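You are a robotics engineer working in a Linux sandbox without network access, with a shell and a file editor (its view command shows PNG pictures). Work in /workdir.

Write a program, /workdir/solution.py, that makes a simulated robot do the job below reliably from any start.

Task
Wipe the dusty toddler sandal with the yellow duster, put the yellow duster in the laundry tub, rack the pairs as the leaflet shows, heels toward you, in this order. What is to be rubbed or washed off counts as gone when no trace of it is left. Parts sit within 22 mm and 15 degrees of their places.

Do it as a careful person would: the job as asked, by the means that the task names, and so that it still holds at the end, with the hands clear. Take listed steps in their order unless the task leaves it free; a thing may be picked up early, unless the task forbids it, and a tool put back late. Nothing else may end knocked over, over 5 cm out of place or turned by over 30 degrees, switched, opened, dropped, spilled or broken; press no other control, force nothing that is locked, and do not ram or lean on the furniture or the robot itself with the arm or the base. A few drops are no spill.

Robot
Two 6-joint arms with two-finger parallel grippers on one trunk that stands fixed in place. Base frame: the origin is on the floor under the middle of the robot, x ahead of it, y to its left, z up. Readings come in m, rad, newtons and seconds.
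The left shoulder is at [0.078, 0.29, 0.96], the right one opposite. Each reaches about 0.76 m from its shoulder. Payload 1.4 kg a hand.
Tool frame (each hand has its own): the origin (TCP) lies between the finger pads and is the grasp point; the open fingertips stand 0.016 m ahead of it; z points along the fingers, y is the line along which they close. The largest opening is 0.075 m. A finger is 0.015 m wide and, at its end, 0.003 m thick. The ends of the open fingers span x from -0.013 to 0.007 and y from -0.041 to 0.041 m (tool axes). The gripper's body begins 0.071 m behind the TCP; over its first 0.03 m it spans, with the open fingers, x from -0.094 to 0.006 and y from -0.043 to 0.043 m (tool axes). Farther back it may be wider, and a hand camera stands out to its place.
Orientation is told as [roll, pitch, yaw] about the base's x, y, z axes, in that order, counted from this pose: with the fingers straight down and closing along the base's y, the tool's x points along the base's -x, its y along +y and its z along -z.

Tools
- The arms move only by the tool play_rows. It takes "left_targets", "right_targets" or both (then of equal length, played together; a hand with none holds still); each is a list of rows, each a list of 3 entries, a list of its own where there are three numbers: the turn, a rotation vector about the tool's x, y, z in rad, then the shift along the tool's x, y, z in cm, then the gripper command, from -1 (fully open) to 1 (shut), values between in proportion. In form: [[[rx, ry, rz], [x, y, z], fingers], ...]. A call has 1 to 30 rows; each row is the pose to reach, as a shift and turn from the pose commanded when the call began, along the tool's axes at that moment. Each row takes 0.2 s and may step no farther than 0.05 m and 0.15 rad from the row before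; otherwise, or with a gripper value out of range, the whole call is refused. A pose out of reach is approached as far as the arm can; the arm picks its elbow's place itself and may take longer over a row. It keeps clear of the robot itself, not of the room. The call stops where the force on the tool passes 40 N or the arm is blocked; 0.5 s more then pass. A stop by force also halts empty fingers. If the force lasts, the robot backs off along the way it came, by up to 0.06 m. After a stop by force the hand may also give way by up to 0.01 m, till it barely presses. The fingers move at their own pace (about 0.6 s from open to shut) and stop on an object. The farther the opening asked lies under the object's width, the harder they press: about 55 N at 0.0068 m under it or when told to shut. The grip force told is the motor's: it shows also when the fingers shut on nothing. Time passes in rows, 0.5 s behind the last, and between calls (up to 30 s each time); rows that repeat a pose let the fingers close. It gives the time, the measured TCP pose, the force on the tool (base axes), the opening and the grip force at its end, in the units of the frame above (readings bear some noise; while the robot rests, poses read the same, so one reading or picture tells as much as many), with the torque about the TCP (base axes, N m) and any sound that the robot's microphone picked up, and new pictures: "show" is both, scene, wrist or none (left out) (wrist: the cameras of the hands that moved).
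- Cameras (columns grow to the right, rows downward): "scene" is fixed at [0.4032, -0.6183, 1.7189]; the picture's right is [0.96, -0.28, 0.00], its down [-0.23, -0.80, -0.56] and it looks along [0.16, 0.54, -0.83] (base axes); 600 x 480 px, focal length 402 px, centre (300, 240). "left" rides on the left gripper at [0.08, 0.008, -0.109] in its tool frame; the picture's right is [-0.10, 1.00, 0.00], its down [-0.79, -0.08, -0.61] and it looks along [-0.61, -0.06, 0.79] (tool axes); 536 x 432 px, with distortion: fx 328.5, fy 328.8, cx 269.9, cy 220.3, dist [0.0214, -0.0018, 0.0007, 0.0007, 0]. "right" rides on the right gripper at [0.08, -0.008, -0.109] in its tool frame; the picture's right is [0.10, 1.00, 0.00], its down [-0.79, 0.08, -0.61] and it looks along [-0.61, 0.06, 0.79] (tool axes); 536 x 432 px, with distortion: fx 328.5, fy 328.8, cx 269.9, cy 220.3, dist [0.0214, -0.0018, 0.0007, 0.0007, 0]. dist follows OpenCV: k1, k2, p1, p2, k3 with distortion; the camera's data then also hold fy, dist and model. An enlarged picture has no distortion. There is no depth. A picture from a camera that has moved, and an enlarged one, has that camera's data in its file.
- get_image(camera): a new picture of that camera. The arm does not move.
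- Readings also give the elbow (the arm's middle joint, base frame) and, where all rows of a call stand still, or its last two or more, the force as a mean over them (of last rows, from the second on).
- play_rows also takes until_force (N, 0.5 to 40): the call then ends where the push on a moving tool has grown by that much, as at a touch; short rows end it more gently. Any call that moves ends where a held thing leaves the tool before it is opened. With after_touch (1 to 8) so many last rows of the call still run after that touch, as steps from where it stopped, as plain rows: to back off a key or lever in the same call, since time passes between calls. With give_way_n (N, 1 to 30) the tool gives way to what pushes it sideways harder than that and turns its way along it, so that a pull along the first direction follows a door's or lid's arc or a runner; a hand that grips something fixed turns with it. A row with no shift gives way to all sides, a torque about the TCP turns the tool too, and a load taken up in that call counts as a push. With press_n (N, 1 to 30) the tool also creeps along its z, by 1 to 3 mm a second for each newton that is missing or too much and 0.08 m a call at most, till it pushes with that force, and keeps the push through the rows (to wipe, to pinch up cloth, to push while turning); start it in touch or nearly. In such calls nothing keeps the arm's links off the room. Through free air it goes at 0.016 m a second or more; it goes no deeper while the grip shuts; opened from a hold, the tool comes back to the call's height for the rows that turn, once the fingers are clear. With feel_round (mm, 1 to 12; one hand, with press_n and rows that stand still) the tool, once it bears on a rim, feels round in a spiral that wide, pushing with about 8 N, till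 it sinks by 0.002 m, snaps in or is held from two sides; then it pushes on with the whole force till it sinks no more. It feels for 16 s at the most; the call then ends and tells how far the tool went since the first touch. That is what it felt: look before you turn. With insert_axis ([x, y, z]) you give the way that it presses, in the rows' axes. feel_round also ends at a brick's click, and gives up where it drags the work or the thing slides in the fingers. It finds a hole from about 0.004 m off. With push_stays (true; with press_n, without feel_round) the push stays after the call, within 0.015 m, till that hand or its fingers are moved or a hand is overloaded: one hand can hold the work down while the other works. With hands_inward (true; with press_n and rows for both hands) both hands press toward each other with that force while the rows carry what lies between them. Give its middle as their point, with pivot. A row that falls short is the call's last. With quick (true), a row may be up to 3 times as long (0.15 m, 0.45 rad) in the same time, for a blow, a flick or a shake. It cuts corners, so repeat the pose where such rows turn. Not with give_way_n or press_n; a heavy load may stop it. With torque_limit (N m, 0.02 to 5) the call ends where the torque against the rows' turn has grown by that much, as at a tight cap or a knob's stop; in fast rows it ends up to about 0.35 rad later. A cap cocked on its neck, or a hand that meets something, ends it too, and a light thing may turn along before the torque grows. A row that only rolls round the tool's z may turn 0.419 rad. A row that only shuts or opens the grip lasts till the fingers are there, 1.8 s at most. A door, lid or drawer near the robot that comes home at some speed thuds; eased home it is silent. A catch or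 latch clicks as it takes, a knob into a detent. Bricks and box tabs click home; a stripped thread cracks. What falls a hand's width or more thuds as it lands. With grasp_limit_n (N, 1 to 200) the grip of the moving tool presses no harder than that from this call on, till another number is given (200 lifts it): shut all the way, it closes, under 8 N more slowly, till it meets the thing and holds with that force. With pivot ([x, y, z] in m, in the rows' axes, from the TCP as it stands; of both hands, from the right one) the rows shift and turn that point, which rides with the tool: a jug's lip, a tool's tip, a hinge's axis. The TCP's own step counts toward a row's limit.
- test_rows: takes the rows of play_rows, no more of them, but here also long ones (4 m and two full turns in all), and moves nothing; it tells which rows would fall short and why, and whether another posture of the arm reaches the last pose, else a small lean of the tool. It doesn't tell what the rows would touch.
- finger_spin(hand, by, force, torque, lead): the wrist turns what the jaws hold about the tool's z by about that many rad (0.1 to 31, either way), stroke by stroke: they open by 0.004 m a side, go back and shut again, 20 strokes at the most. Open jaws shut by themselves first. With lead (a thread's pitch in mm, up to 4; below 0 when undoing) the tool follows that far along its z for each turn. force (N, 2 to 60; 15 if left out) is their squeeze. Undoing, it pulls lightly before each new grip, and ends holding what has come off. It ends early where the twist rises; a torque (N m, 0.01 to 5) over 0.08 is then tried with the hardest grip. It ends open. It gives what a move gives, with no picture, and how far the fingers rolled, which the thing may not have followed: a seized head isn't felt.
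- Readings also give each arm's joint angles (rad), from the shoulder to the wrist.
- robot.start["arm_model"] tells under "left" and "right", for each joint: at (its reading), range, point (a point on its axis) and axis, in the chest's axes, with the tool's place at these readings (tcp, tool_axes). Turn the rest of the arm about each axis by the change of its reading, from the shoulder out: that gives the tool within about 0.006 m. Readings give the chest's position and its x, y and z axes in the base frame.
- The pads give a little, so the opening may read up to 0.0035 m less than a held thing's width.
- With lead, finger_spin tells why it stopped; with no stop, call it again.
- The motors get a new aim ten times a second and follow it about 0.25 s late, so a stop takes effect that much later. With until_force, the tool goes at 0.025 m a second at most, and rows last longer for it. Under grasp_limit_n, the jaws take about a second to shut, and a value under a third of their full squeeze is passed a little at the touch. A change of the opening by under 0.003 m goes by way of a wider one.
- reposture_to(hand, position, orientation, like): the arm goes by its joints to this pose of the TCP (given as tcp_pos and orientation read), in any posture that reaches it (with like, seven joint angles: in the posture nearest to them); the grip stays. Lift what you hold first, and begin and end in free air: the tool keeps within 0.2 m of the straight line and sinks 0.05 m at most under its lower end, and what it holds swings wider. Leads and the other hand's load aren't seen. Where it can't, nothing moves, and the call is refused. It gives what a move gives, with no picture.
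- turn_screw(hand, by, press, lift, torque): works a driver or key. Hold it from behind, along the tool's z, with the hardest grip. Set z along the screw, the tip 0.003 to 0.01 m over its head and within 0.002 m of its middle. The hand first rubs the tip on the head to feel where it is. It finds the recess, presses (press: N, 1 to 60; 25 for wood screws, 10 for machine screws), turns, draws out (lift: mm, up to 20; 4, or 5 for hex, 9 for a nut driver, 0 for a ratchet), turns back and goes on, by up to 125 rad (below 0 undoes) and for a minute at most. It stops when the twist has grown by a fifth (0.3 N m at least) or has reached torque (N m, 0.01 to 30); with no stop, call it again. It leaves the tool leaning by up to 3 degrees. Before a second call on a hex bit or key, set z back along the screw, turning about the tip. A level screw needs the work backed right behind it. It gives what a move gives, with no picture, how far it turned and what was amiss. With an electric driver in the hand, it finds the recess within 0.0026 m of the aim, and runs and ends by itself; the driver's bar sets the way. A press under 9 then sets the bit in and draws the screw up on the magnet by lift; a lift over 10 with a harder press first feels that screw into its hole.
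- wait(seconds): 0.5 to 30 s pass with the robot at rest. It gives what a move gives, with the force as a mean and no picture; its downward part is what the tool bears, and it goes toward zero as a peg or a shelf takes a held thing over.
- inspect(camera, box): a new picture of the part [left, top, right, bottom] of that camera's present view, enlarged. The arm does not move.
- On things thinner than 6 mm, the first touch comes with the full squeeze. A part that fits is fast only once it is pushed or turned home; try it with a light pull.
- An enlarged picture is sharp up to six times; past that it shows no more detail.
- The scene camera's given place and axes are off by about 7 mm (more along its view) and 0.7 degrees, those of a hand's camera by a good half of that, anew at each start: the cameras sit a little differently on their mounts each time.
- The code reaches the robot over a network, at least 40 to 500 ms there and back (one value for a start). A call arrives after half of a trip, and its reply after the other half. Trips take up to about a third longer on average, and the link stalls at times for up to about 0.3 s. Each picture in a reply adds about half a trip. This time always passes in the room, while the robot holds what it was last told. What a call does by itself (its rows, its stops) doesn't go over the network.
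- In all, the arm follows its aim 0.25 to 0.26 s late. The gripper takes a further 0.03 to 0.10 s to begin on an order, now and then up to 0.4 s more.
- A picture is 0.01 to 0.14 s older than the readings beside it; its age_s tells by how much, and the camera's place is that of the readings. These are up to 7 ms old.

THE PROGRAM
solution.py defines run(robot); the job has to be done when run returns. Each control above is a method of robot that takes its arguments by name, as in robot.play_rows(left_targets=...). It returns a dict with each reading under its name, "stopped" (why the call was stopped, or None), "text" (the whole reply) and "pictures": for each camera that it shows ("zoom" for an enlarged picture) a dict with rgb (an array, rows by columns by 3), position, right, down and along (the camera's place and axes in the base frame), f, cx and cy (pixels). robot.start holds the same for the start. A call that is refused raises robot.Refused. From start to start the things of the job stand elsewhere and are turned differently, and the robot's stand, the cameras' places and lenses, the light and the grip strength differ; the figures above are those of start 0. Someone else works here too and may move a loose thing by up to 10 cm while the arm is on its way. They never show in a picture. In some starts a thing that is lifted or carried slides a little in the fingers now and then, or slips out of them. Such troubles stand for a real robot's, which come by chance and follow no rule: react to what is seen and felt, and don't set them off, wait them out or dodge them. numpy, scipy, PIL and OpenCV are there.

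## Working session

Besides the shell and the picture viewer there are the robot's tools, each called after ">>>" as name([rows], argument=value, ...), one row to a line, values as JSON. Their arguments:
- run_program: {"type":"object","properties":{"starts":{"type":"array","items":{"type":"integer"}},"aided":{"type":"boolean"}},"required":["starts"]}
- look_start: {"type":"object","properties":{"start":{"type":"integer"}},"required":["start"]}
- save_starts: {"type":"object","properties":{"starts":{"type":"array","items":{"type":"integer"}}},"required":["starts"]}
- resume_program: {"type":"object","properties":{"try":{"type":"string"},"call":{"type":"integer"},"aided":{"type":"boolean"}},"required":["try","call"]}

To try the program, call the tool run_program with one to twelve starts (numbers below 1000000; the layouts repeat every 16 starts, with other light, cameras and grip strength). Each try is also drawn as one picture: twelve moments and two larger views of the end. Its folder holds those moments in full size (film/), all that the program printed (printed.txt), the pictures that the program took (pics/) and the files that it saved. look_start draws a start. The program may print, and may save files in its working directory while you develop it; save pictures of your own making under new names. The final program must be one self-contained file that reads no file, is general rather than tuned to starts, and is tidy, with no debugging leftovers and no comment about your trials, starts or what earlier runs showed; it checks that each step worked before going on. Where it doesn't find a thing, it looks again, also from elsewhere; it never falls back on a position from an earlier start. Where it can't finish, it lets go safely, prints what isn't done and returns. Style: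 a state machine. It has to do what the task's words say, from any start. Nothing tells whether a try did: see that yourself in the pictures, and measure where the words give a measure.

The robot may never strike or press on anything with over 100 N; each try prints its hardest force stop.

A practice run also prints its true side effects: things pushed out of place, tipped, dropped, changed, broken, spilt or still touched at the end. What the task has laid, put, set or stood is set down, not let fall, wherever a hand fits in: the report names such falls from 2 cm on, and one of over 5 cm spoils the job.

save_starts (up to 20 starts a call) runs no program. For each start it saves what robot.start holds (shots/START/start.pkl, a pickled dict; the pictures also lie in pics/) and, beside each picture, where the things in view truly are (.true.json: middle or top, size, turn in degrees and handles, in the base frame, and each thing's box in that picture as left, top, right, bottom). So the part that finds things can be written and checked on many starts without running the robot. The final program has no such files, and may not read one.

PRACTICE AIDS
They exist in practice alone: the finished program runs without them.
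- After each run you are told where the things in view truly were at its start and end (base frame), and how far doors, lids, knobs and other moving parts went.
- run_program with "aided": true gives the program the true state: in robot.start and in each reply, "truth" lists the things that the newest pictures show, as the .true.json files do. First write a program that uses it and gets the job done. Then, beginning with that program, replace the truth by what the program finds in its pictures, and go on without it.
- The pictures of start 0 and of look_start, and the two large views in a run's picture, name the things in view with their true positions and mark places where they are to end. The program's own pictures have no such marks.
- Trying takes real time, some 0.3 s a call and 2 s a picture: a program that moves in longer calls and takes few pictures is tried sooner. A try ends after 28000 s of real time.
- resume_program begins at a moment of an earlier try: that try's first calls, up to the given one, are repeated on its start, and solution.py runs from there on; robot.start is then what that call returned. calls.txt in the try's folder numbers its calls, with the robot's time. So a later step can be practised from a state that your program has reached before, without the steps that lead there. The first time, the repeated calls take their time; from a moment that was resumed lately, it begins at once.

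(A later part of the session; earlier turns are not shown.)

>>> run_program(starts=[28,29,30,31,16,17,18,19,20,21,22,23], aided=true)

```text
start 28: the program ran to its end; ended at 961 s after 512 calls; force stops 0; side effects: none; picture: runs/022_start28/film.png
truly, at the start (base frame, m): yellow duster middle [0.732, 0.449, 0.751]; dusty toddler sandal middle [0.528, 0.122, 0.763], turned -102.0 degrees; tub top [0.783, -0.384, 0.744], turned -95.0 degrees; toddler clog middle [0.527, 0.219, 0.765], turned -90.0 degrees; toddler clog middle [0.58, 0.52, 0.765], turned -35.0 degrees; toddler sandal middle [0.52, -0.12, 0.763], turned 76.0 degrees; toddler trainer middle [0.538, -0.22, 0.775], turned -84.0 degrees; toddler trainer middle [0.53, 0.297, 0.775], turned -85.0 degrees; toddler slip-on middle [0.522, -0.379, 0.767], turned 86.0 degrees; toddler slip-on middle [0.528, 0.004, 0.767], turned -83.0 degrees
truly, at the end (base frame, m): yellow duster middle [0.781, -0.378, 0.766]; dusty toddler sandal middle [0.721, 0.155, 0.803], turned -87.0 degrees; tub top [0.783, -0.384, 0.744], turned -95.0 degrees; toddler clog middle [0.718, 0.306, 0.805], turned -88.0 degrees; toddler clog middle [0.725, 0.238, 0.805], turned -90.0 degrees; toddler sandal middle [0.721, 0.086, 0.803], turned -88.0 degrees; toddler trainer middle [0.717, 0.01, 0.815], turned -94.0 degrees; toddler trainer middle [0.718, -0.055, 0.815], turned -92.0 degrees; toddler slip-on middle [0.719, -0.133, 0.807], turned -92.0 degrees; toddler slip-on middle [0.721, -0.202, 0.807], turned -90.0 degrees
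PLACE: the left hand was stopped: stopped in row 2 (left hand): the held thing left the tool; the commanded pose is now the measured one
PLACE: the right trainer met something on its way down
PLACE: the right hand was stopped: stopped in row 5 (right hand): the held thing left the tool; the commanded pose is now the measured one
Done.

start 29: the program ran to its end; ended at 748 s after 424 calls; force stops 0; side effects: none; picture: runs/022_start29/film.png
truly, at the start (base frame, m): yellow duster middle [0.682, 0.399, 0.751]; dusty toddler sandal middle [0.488, 0.085, 0.763], turned -91.0 degrees; tub top [0.761, -0.43, 0.744], turned -75.0 degrees; toddler clog middle [0.491, 0.17, 0.765], turned -91.0 degrees; toddler clog middle [0.56, 0.486, 0.765], turned -9.0 degrees; toddler sandal middle [0.487, -0.14, 0.763], turned -84.0 degrees; toddler trainer middle [0.48, -0.297, 0.775], turned -61.0 degrees; toddler trainer middle [0.486, 0.255, 0.775], turned -90.0 degrees; toddler slip-on middle [0.553, -0.48, 0.767], turned 143.0 degrees; toddler slip-on middle [0.473, -0.038, 0.767], turned 67.0 degrees
truly, at the end (base frame, m): yellow duster middle [0.713, -0.422, 0.762]; dusty toddler sandal middle [0.667, 0.098, 0.803], turned -90.0 degrees; tub top [0.761, -0.43, 0.744], turned -75.0 degrees; toddler clog middle [0.666, 0.246, 0.805], turned -87.0 degrees; toddler clog middle [0.677, 0.18, 0.805], turned -88.0 degrees; toddler sandal middle [0.666, 0.027, 0.803], turned -90.0 degrees; toddler trainer middle [0.672, -0.033, 0.815], turned -87.0 degrees; toddler trainer middle [0.673, -0.112, 0.815], turned -92.0 degrees; toddler slip-on middle [0.672, -0.188, 0.807], turned -90.0 degrees; toddler slip-on middle [0.675, -0.262, 0.807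], turned -89.0 degrees
PLACE: the left hand was stopped: stopped in row 5 (left hand): the held thing left the tool; the commanded pose is now the measured one
Done.

start 30: the program ran to its end; ended at 1139 s after 506 calls; force stops 0; side effects: none; picture: runs/022_start30/film.png
truly, at the start (base frame, m): yellow duster middle [0.682, 0.399, 0.751]; dusty toddler sandal middle [0.472, 0.073, 0.763], turned -84.0 degrees; tub top [0.673, -0.444, 0.744], turned -95.0 degrees; toddler clog middle [0.469, 0.179, 0.765], turned -75.0 degrees; toddler clog middle [0.541, 0.473, 0.765], turned -63.0 degrees; toddler sandal middle [0.487, -0.162, 0.763], turned -88.0 degrees; toddler trainer middle [0.455, -0.293, 0.775], turned -100.0 degrees; toddler trainer middle [0.492, 0.295, 0.775], turned -109.0 degrees; toddler slip-on middle [0.482, -0.424, 0.767], turned -138.0 degrees; toddler slip-on middle [0.481, -0.071, 0.767], turned 90.0 degrees; toddler shoe rack middle [0.671, 0.0, 0.771], turned -90.0 degrees
truly, at the end (base frame, m): yellow duster middle [0.672, -0.404, 0.762]; dusty toddler sandal middle [0.664, 0.099, 0.803], turned -88.0 degrees; toddler clog middle [0.66, 0.244, 0.805], turned -91.0 degrees; toddler clog middle [0.661, 0.187, 0.805], turned -89.0 degrees; toddler sandal middle [0.671, 0.035, 0.803], turned -87.0 degrees; toddler trainer middle [0.672, -0.039, 0.815], turned -88.0 degrees; toddler trainer middle [0.662, -0.093, 0.815], turned -87.0 degrees; toddler slip-on middle [0.667, -0.175, 0.807], turned -90.0 degrees; toddler slip-on middle [0.674, -0.25, 0.807], turned -90.0 degrees
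PLACE: the left hand was stopped: stopped in row 6 (left hand): the held thing left the tool; the commanded pose is now the measured one
PLACE: the left hand was stopped: stopped in row 5 (left hand): the held thing left the tool; the commanded pose is now the measured one
PLACE: the left hand was stopped: stopped in row 1 (left hand): the held thing left the tool; the commanded pose is now the measured one
Done.

start 31: the program ran to its end; ended at 926 s after 414 calls; force stops 0; side effects: none; picture: runs/022_start31/film.png
truly, at the start (base frame, m): yellow duster middle [0.732, 0.449, 0.751]; dusty toddler sandal middle [0.527, 0.118, 0.763], turned -85.0 degrees; tub top [0.764, -0.381, 0.744], turned -93.0 degrees; toddler clog middle [0.514, 0.226, 0.765], turned -89.0 degrees; toddler clog middle [0.516, 0.527, 0.765], turned 6.0 degrees; toddler sandal middle [0.533, -0.149, 0.763], turned -90.0 degrees; toddler trainer middle [0.525, -0.235, 0.775], turned -92.0 degrees; toddler trainer middle [0.531, 0.311, 0.775], turned -89.0 degrees; toddler slip-on middle [0.533, -0.326, 0.767], turned 98.0 degrees; toddler slip-on middle [0.53, 0.018, 0.767], turned -97.0 degrees
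truly, at the end (base frame, m): yellow duster middle [0.739, -0.376, 0.759]; dusty toddler sandal middle [0.719, 0.153, 0.803], turned -89.0 degrees; tub top [0.764, -0.381, 0.744], turned -93.0 degrees; toddler clog middle [0.721, 0.299, 0.805], turned -89.0 degrees; toddler clog middle [0.723, 0.239, 0.805], turned -90.0 degrees; toddler sandal middle [0.724, 0.08, 0.803], turned -90.0 degrees; toddler trainer middle [0.722, 0.008, 0.823], turned -90.0 degrees; toddler trainer middle [0.716, -0.049, 0.815], turned -86.0 degrees; toddler slip-on middle [0.718, -0.136, 0.807], turned -88.0 degrees; toddler slip-on middle [0.715, -0.197, 0.807], turned -91.0 degrees
Done.

start 16: the program ran to its end; ended at 809 s after 412 calls; force stops 0; side effects: none; picture: runs/022_start16/film.png
truly, at the start (base frame, m): yellow duster middle [0.732, 0.449, 0.751]; dusty toddler sandal middle [0.521, 0.126, 0.763], turned -97.0 degrees; tub top [0.771, -0.413, 0.744], turned -70.0 degrees; toddler clog middle [0.52, 0.223, 0.765], turned -83.0 degrees; toddler clog middle [0.504, 0.455, 0.765], turned -33.0 degrees; toddler sandal middle [0.528, -0.106, 0.763], turned 67.0 degrees; toddler trainer middle [0.533, -0.252, 0.775], turned -93.0 degrees; toddler trainer middle [0.537, 0.326, 0.775], turned -94.0 degrees; toddler slip-on middle [0.544, -0.433, 0.767], turned 56.0 degrees; toddler slip-on middle [0.539, 0.028, 0.767], turned -101.0 degrees
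truly, at the end (base frame, m): yellow duster middle [0.752, -0.382, 0.757]; dusty toddler sandal middle [0.718, 0.153, 0.803], turned -88.0 degrees; tub top [0.77, -0.413, 0.744], turned -70.0 degrees; toddler clog middle [0.721, 0.301, 0.805], turned -89.0 degrees; toddler clog middle [0.721, 0.237, 0.805], turned -90.0 degrees; toddler sandal middle [0.719, 0.082, 0.803], turned -90.0 degrees; toddler trainer middle [0.722, 0.003, 0.815], turned -90.0 degrees; toddler trainer middle [0.712, -0.052, 0.815], turned -88.0 degrees; toddler slip-on middle [0.719, -0.139, 0.807], turned -90.0 degrees; toddler slip-on middle [0.714, -0.197, 0.807], turned -91.0 degrees
Done.

start 17: the program ran to its end; ended at 919 s after 417 calls; force stops 0; side effects: none; picture: runs/022_start17/film.png
truly, at the start (base frame, m): yellow duster middle [0.732, 0.449, 0.751]; dusty toddler sandal middle [0.529, 0.118, 0.763], turned -88.0 degrees; tub top [0.75, -0.403, 0.744], turned -61.0 degrees; toddler clog middle [0.549, 0.209, 0.765], turned -90.0 degrees; toddler clog middle [0.545, 0.459, 0.765], turned 58.0 degrees; toddler sandal middle [0.531, -0.112, 0.763], turned -94.0 degrees; toddler trainer middle [0.527, -0.207, 0.775], turned -99.0 degrees; toddler trainer middle [0.542, 0.339, 0.775], turned -99.0 degrees; toddler slip-on middle [0.467, -0.333, 0.767], turned 44.0 degrees; toddler slip-on middle [0.515, -0.019, 0.767], turned -92.0 degrees
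truly, at the end (base frame, m): yellow duster middle [0.74, -0.394, 0.756]; dusty toddler sandal middle [0.716, 0.154, 0.803], turned -90.0 degrees; tub top [0.75, -0.403, 0.744], turned -61.0 degrees; toddler clog middle [0.717, 0.3, 0.805], turned -90.0 degrees; toddler clog middle [0.718, 0.235, 0.805], turned -90.0 degrees; toddler sandal middle [0.716, 0.081, 0.803], turned -90.0 degrees; toddler trainer middle [0.721, 0.007, 0.815], turned -90.0 degrees; toddler trainer middle [0.716, -0.062, 0.815], turned -87.0 degrees; toddler slip-on middle [0.707, -0.134, 0.807], turned -88.0 degrees; toddler slip-on middle [0.72, -0.205, 0.807], turned -90.0 degrees
PICK: the left slip-on has moved
Done.

start 18: the program ran to its end; ended at 859 s after 498 calls; force stops 0; side effects: none; picture: runs/022_start18/film.png
truly, at the start (base frame, m): yellow duster middle [0.732, 0.449, 0.751]; dusty toddler sandal middle [0.525, 0.122, 0.763], turned -79.0 degrees; tub top [0.784, -0.41, 0.744], turned -99.0 degrees; toddler clog middle [0.524, 0.219, 0.765], turned -89.0 degrees; toddler clog middle [0.528, 0.456, 0.765], turned 26.0 degrees; toddler sandal middle [0.543, -0.097, 0.763], turned -86.0 degrees; toddler trainer middle [0.533, -0.205, 0.775], turned -77.0 degrees; toddler trainer middle [0.534, 0.301, 0.775], turned -100.0 degrees; toddler slip-on middle [0.511, -0.378, 0.767], turned -68.0 degrees; toddler slip-on middle [0.522, -0.001, 0.767], turned 78.0 degrees
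truly, at the end (base frame, m): yellow duster middle [0.754, -0.423, 0.766]; dusty toddler sandal middle [0.723, 0.151, 0.803], turned -89.0 degrees; tub top [0.784, -0.41, 0.744], turned -99.0 degrees; toddler clog middle [0.719, 0.3, 0.805], turned -89.0 degrees; toddler clog middle [0.719, 0.234, 0.805], turned -89.0 degrees; toddler sandal middle [0.72, 0.087, 0.803], turned -90.0 degrees; toddler trainer middle [0.721, 0.008, 0.815], turned -91.0 degrees; toddler trainer middle [0.724, -0.058, 0.815], turned -87.0 degrees; toddler slip-on middle [0.725, -0.136, 0.807], turned -92.0 degrees; toddler slip-on middle [0.719, -0.206, 0.807], turned -89.0 degrees
PICK: the fingers did not get round the left trainer
PICK: the fingers did not get round the left trainer
PICK: the fingers did not get round the left trainer
Done.

start 19: the program ran to its end; ended at 1089 s after 441 calls; force stops 0; side effects: none; picture: runs/022_start19/film.png
truly, at the start (base frame, m): yellow duster middle [0.732, 0.449, 0.751]; dusty toddler sandal middle [0.522, 0.124, 0.763], turned -88.0 degrees; tub top [0.761, -0.412, 0.744], turned -91.0 degrees; toddler clog middle [0.518, 0.228, 0.765], turned -92.0 degrees; toddler clog middle [0.5, 0.522, 0.765], turned -100.0 degrees; toddler sandal middle [0.497, -0.127, 0.763], turned -87.0 degrees; toddler trainer middle [0.529, -0.225, 0.775], turned -88.0 degrees; toddler trainer middle [0.522, 0.332, 0.775], turned -118.0 degrees; toddler slip-on middle [0.584, -0.383, 0.767], turned 151.0 degrees; toddler slip-on middle [0.517, 0.028, 0.767], turned -100.0 degrees
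truly, at the end (base frame, m): yellow duster middle [0.731, -0.412, 0.756]; dusty toddler sandal middle [0.717, 0.156, 0.803], turned -88.0 degrees; tub top [0.761, -0.412, 0.744], turned -91.0 degrees; toddler clog middle [0.724, 0.302, 0.805], turned -94.0 degrees; toddler clog middle [0.718, 0.235, 0.805], turned -90.0 degrees; toddler sandal middle [0.718, 0.088, 0.803], turned -89.0 degrees; toddler trainer middle [0.718, 0.011, 0.815], turned -92.0 degrees; toddler trainer middle [0.717, -0.057, 0.815], turned -91.0 degrees; toddler slip-on middle [0.723, -0.137, 0.807], turned -92.0 degrees; toddler slip-on middle [0.72, -0.205, 0.807], turned -91.0 degrees
PLACE: the left hand was stopped: stopped in row 8 (left hand): the held thing left the tool; the commanded pose is now the measured one
PLACE: the left trainer did not come down flat
RECOVER: the right hand was stopped: stopped in row 8 (right hand): the held thing left the tool; the commanded pose is now the measured one
Done.

start 20: the program did not end by itself; ended at 290 s after 125 calls; force stops 0; side effects: tr duster is still touched; picture: runs/022_start20/film.png
truly, at the start (base frame, m): yellow duster middle [0.732, 0.449, 0.751]; dusty toddler sandal middle [0.521, 0.136, 0.763], turned -90.0 degrees; tub top [0.776, -0.411, 0.744], turned -93.0 degrees; toddler clog middle [0.538, 0.223, 0.765], turned -83.0 degrees; toddler clog middle [0.473, 0.469, 0.765], turned 18.0 degrees; toddler sandal middle [0.542, -0.143, 0.763], turned -85.0 degrees; toddler trainer middle [0.559, -0.306, 0.775], turned -89.0 degrees; toddler trainer middle [0.522, 0.322, 0.775], turned -74.0 degrees; toddler slip-on middle [0.569, -0.457, 0.767], turned -117.0 degrees; toddler slip-on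 middle [0.533, 0.006, 0.767], turned -63.0 degrees
truly, at the end (base frame, m): yellow duster middle [0.584, -0.001, 0.946]; dusty toddler sandal middle [0.505, 0.088, 0.763], turned -101.0 degrees; tub top [0.776, -0.411, 0.744], turned -93.0 degrees; toddler clog middle [0.538, 0.223, 0.765], turned -83.0 degrees; toddler clog middle [0.473, 0.469, 0.765], turned 18.0 degrees; toddler sandal middle [0.542, -0.143, 0.763], turned -85.0 degrees; toddler trainer middle [0.559, -0.306, 0.775], turned -89.0 degrees; toddler trainer middle [0.522, 0.322, 0.775], turned -74.0 degrees; toddler slip-on middle [0.569, -0.457, 0.767], turned -117.0 degrees; toddler slip-on middle [0.533, 0.006, 0.767], turned -63.0 degrees; toddler shoe rack middle [0.721, 0.05, 0.771], turned -90.0 degrees; leaflet middle [0.962, 0.117, 0.873], turned -92.0 degrees

start 21: the program did not end by itself; ended at 115 s after 38 calls; force stops 0; side effects: none; picture: runs/022_start21/film.png
truly, at the start (base frame, m): yellow duster middle [0.732, 0.449, 0.751]; dusty toddler sandal middle [0.515, 0.106, 0.763], turned -81.0 degrees; tub top [0.677, -0.401, 0.744], turned -83.0 degrees; toddler clog middle [0.522, 0.211, 0.765], turned -84.0 degrees; toddler clog middle [0.519, 0.477, 0.765], turned -112.0 degrees; toddler sandal middle [0.501, -0.087, 0.763], turned 74.0 degrees; toddler trainer middle [0.532, -0.221, 0.775], turned -88.0 degrees; toddler trainer middle [0.529, 0.35, 0.775], turned -76.0 degrees; toddler slip-on middle [0.501, -0.393, 0.767], turned -7.0 degrees; toddler slip-on middle [0.546, 0.007, 0.767], turned -86.0 degrees
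truly, at the end (base frame, m): yellow duster middle [0.732, 0.449, 0.751]; dusty toddler sandal middle [0.515, 0.106, 0.763], turned -81.0 degrees; tub top [0.677, -0.401, 0.744], turned -83.0 degrees; toddler clog middle [0.522, 0.211, 0.765], turned -84.0 degrees; toddler clog middle [0.519, 0.477, 0.765], turned -112.0 degrees; toddler sandal middle [0.501, -0.087, 0.763], turned 74.0 degrees; toddler trainer middle [0.532, -0.221, 0.775], turned -88.0 degrees; toddler trainer middle [0.529, 0.35, 0.775], turned -76.0 degrees; toddler slip-on middle [0.484, -0.339, 0.767], turned -12.0 degrees; toddler slip-on middle [0.546, 0.007, 0.767], turned -86.0 degrees; laundry tub middle [0.677, -0.401, 0.762], turned -83.0 degrees

start 22: the program ran to its end; ended at 825 s after 370 calls; force stops 0; side effects: none; picture: runs/022_start22/film.png
truly, at the start (base frame, m): yellow duster middle [0.732, 0.449, 0.751]; dusty toddler sandal middle [0.52, 0.111, 0.763], turned -97.0 degrees; tub top [0.786, -0.39, 0.744], turned -98.0 degrees; toddler clog middle [0.543, 0.21, 0.765], turned -78.0 degrees; toddler clog middle [0.522, 0.486, 0.765], turned -3.0 degrees; toddler sandal middle [0.538, -0.096, 0.763], turned -94.0 degrees; toddler trainer middle [0.531, -0.213, 0.775], turned -106.0 degrees; toddler trainer middle [0.536, 0.307, 0.775], turned -99.0 degrees; toddler slip-on middle [0.551, -0.392, 0.767], turned -58.0 degrees; toddler slip-on middle [0.533, -0.01, 0.767], turned -85.0 degrees
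truly, at the end (base frame, m): yellow duster middle [0.774, -0.381, 0.76]; dusty toddler sandal middle [0.719, 0.154, 0.803], turned -89.0 degrees; tub top [0.786, -0.39, 0.744], turned -98.0 degrees; toddler clog middle [0.719, 0.303, 0.805], turned -90.0 degrees; toddler clog middle [0.722, 0.235, 0.805], turned -91.0 degrees; toddler sandal middle [0.721, 0.083, 0.803], turned -92.0 degrees; toddler trainer middle [0.716, 0.009, 0.815], turned -91.0 degrees; toddler trainer middle [0.713, -0.055, 0.815], turned -84.0 degrees; toddler slip-on middle [0.724, -0.138, 0.807], turned -89.0 degrees; toddler slip-on middle [0.713, -0.201, 0.807], turned -89.0 degrees
Done.

start 23: the program ran to its end; ended at 904 s after 359 calls; force stops 0; side effects: none; picture: runs/022_start23/film.png
truly, at the start (base frame, m): yellow duster middle [0.732, 0.449, 0.751]; dusty toddler sandal middle [0.52, 0.118, 0.763], turned -101.0 degrees; tub top [0.743, -0.406, 0.744], turned -84.0 degrees; toddler clog middle [0.534, 0.208, 0.765], turned -89.0 degrees; toddler clog middle [0.55, 0.503, 0.765], turned 162.0 degrees; toddler sandal middle [0.54, -0.109, 0.763], turned -84.0 degrees; toddler trainer middle [0.534, -0.201, 0.775], turned -84.0 degrees; toddler trainer middle [0.517, 0.302, 0.775], turned -101.0 degrees; toddler slip-on middle [0.495, -0.361, 0.767], turned -7.0 degrees; toddler slip-on middle [0.517, 0.004, 0.767], turned -101.0 degrees
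truly, at the end (base frame, m): yellow duster middle [0.744, -0.382, 0.756]; dusty toddler sandal middle [0.723, 0.152, 0.803], turned -89.0 degrees; tub top [0.743, -0.406, 0.744], turned -84.0 degrees; toddler clog middle [0.726, 0.294, 0.805], turned -90.0 degrees; toddler clog middle [0.718, 0.235, 0.805], turned -88.0 degrees; toddler sandal middle [0.717, 0.08, 0.803], turned -91.0 degrees; toddler trainer middle [0.714, 0.019, 0.815], turned -87.0 degrees; toddler trainer middle [0.72, -0.051, 0.815], turned -89.0 degrees; toddler slip-on middle [0.716, -0.134, 0.807], turned -91.0 degrees; toddler slip-on middle [0.723, -0.194, 0.807], turned -91.0 degrees
CHOOSE: there is no way to rack the left clog
CHOOSE: there is no way to rack the left clog
Done.
```

```bash
cd /workdir
for s in 20 21; do echo == $s; ls runs/022_start$s; tail -5 runs/022_start$s/printed.txt; tail -6 runs/022_start$s/log.txt | cut -c1-200; tail -2 runs/022_start$s/calls.txt | cut -c1-200; done; for s in 16 17 18 19 22 23 28 29 30 31; do echo $s $(tail -1 runs/022_start$s/log.txt) $(grep -c ' WIPE' runs/022_start$s/log.txt) $(grep TOLD runs/022_start$s/log.txt); done; df -h /workdir | tail -1; du -sh runs
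```

```text
== 20
calls.txt
film
film.png
log.txt
pics
printed.txt
solution.py
   settle right [-4, -1, -3]->[0, 1, -1] calls..119
   grip#120 right 0.000 w0.0019 f54 at[588, 5, 954]
   grip#121 left 0.050 w0.0498 f0 at[587, 19, 1013]
123 t289 SURVEY 
125 t289 CHOOSE 
125 t289 STOW_DUSTER 
124 289.1 s inspect
125 290.1 s inspect
== 21
calls.txt
film
film.png
log.txt
pics
printed.txt
solution.py
     right slip-on moved[-21, 43] -0 true[484, -339, 740] 78 tilt0 d[-10, -16] 2
     leftness right slip-on y-0.36 0.6 side-25 el89 
   TOLD [np.True_, np.True_, np.True_, np.True_] left sandal
36 t113 SURVEY 
38 t113 CHOOSE 
38 t113 FETCH_DUSTER 
37 114.3 s inspect
38 114.8 s inspect
16 end calls 412 sim 809 real 2264 cpu 156 3 TOLD [np.True_, np.True_, np.True_, np.True_] left sandal
17 end calls 417 sim 919 real 2648 cpu 166 3 TOLD [np.True_, np.True_, np.True_, np.True_] left sandal
18 end calls 498 sim 859 real 2404 cpu 184 2 TOLD [np.True_, np.True_, np.True_, np.True_] left sandal
19 end calls 441 sim 1089 real 2789 cpu 191 3 TOLD [np.False_, np.True_, np.True_] None TOLD [np.True_, np.True_, np.True_, np.True_] left sandal
22 end calls 370 sim 825 real 2432 cpu 145 3 TOLD [np.True_, np.True_, np.True_, np.True_] left sandal
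23 end calls 359 sim 899 real 2656 cpu 150 2 TOLD [np.True_, np.True_, np.True_, np.True_] left sandal
28 end calls 512 sim 961 real 2381 cpu 207 2 TOLD [np.False_, np.False_, np.True_] None TOLD [np.True_, np.True_, np.True_, np.True_] left sandal
29 end calls 424 sim 748 real 2298 cpu 153 3 TOLD [np.True_, np.True_, np.True_, np.True_] left sandal
30 end calls 506 sim 1139 real 3092 cpu 211 3 TOLD [np.True_, np.True_, np.True_, np.True_] left sandal
31 end calls 414 sim 926 real 2552 cpu 148 3 TOLD [np.True_, np.True_, np.True_, np.True_] left sandal
/dev/vda        252G  3.1G   79G   4% /
1.5G	runs
```

```bash
cd /workdir; ls; ls src dev runs | head -150; wc -l src/*.py; cat dev/build.sh
```

```text
__pycache__
dev
pics
runs
shots
solution.py
src
start0
dev:
a.png
b.png
build.sh
colours.pkl
colours.py
data.py
dbg.py
e1.py
e2.py
e3.py
e4.py
e5.py
e6.py
e7.py
ed.py
env.py
feet0.py
fit.pkl
fit3.pkl
fit3.py
fit3_data.pkl
fit3_data.py
fitshape.py
fitshape2.py
handerr.pkl
hdr.py
kin.py
lib0.py
m0.png
m12.png
m6.png
montage.py
mounts.pkl
mslip-on.png
mtrainer.png
replay.py
s1.pkl
s2.pkl
s3.pkl
s4.pkl
shifts.pkl
show.py
t_dust.py
t_plan.py
t_sights.py
t_survey.py
util.py
v.py
wipes.py
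x_dusteronly.py
x_feet.py
x_skipduster.py

runs:
002_start1
003_start8
004_start8
005_start8
006_start12
007_start6
008_start6
009_start6
010_start6
011_start6
012_start6
013_start0
013_start1
014_start10
014_start11
014_start12
014_start13
014_start2
014_start3
014_start4
014_start5
014_start6
014_start7
014_start8
014_start9
015_start14
015_start15
016_start8
017_start3
018_start3
019_start0
019_start11
019_start13
019_start4
020_start0
020_start10
020_start12
020_start5
021_start0
021_start1
021_start10
021_start11
021_start2
021_start3
021_start4
021_start5
021_start6
021_start7
021_start8
021_start9
022_start16
022_start17
022_start18
022_start19
022_start20
022_start21
022_start22
022_start23
022_start28
022_start29
022_start30
022_start31

src:
00_head.py
05_things.py
10_geometry.py
20_shapes.py
30_vision.py
40_scene.py
50_arm.py
60_plan.py
70_skills.py
80_job.py
   20 src/00_head.py
   60 src/05_things.py
  127 src/10_geometry.py
  142 src/20_shapes.py
  254 src/30_vision.py
  287 src/40_scene.py
  132 src/50_arm.py
  175 src/60_plan.py
  208 src/70_skills.py
  291 src/80_job.py
 1696 total
#!/bin/bash
# build.sh            -> clean program;  build.sh dbg [extra.py] -> with logging
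cd /workdir; cat src/*.py > solution.py
if [ "$1" = dbg ]; then cat dev/dbg.py >> solution.py; shift; for f in "$@"; do cat $f >> solution.py; done; fi
python3 -m py_compile solution.py && wc -l solution.py
```

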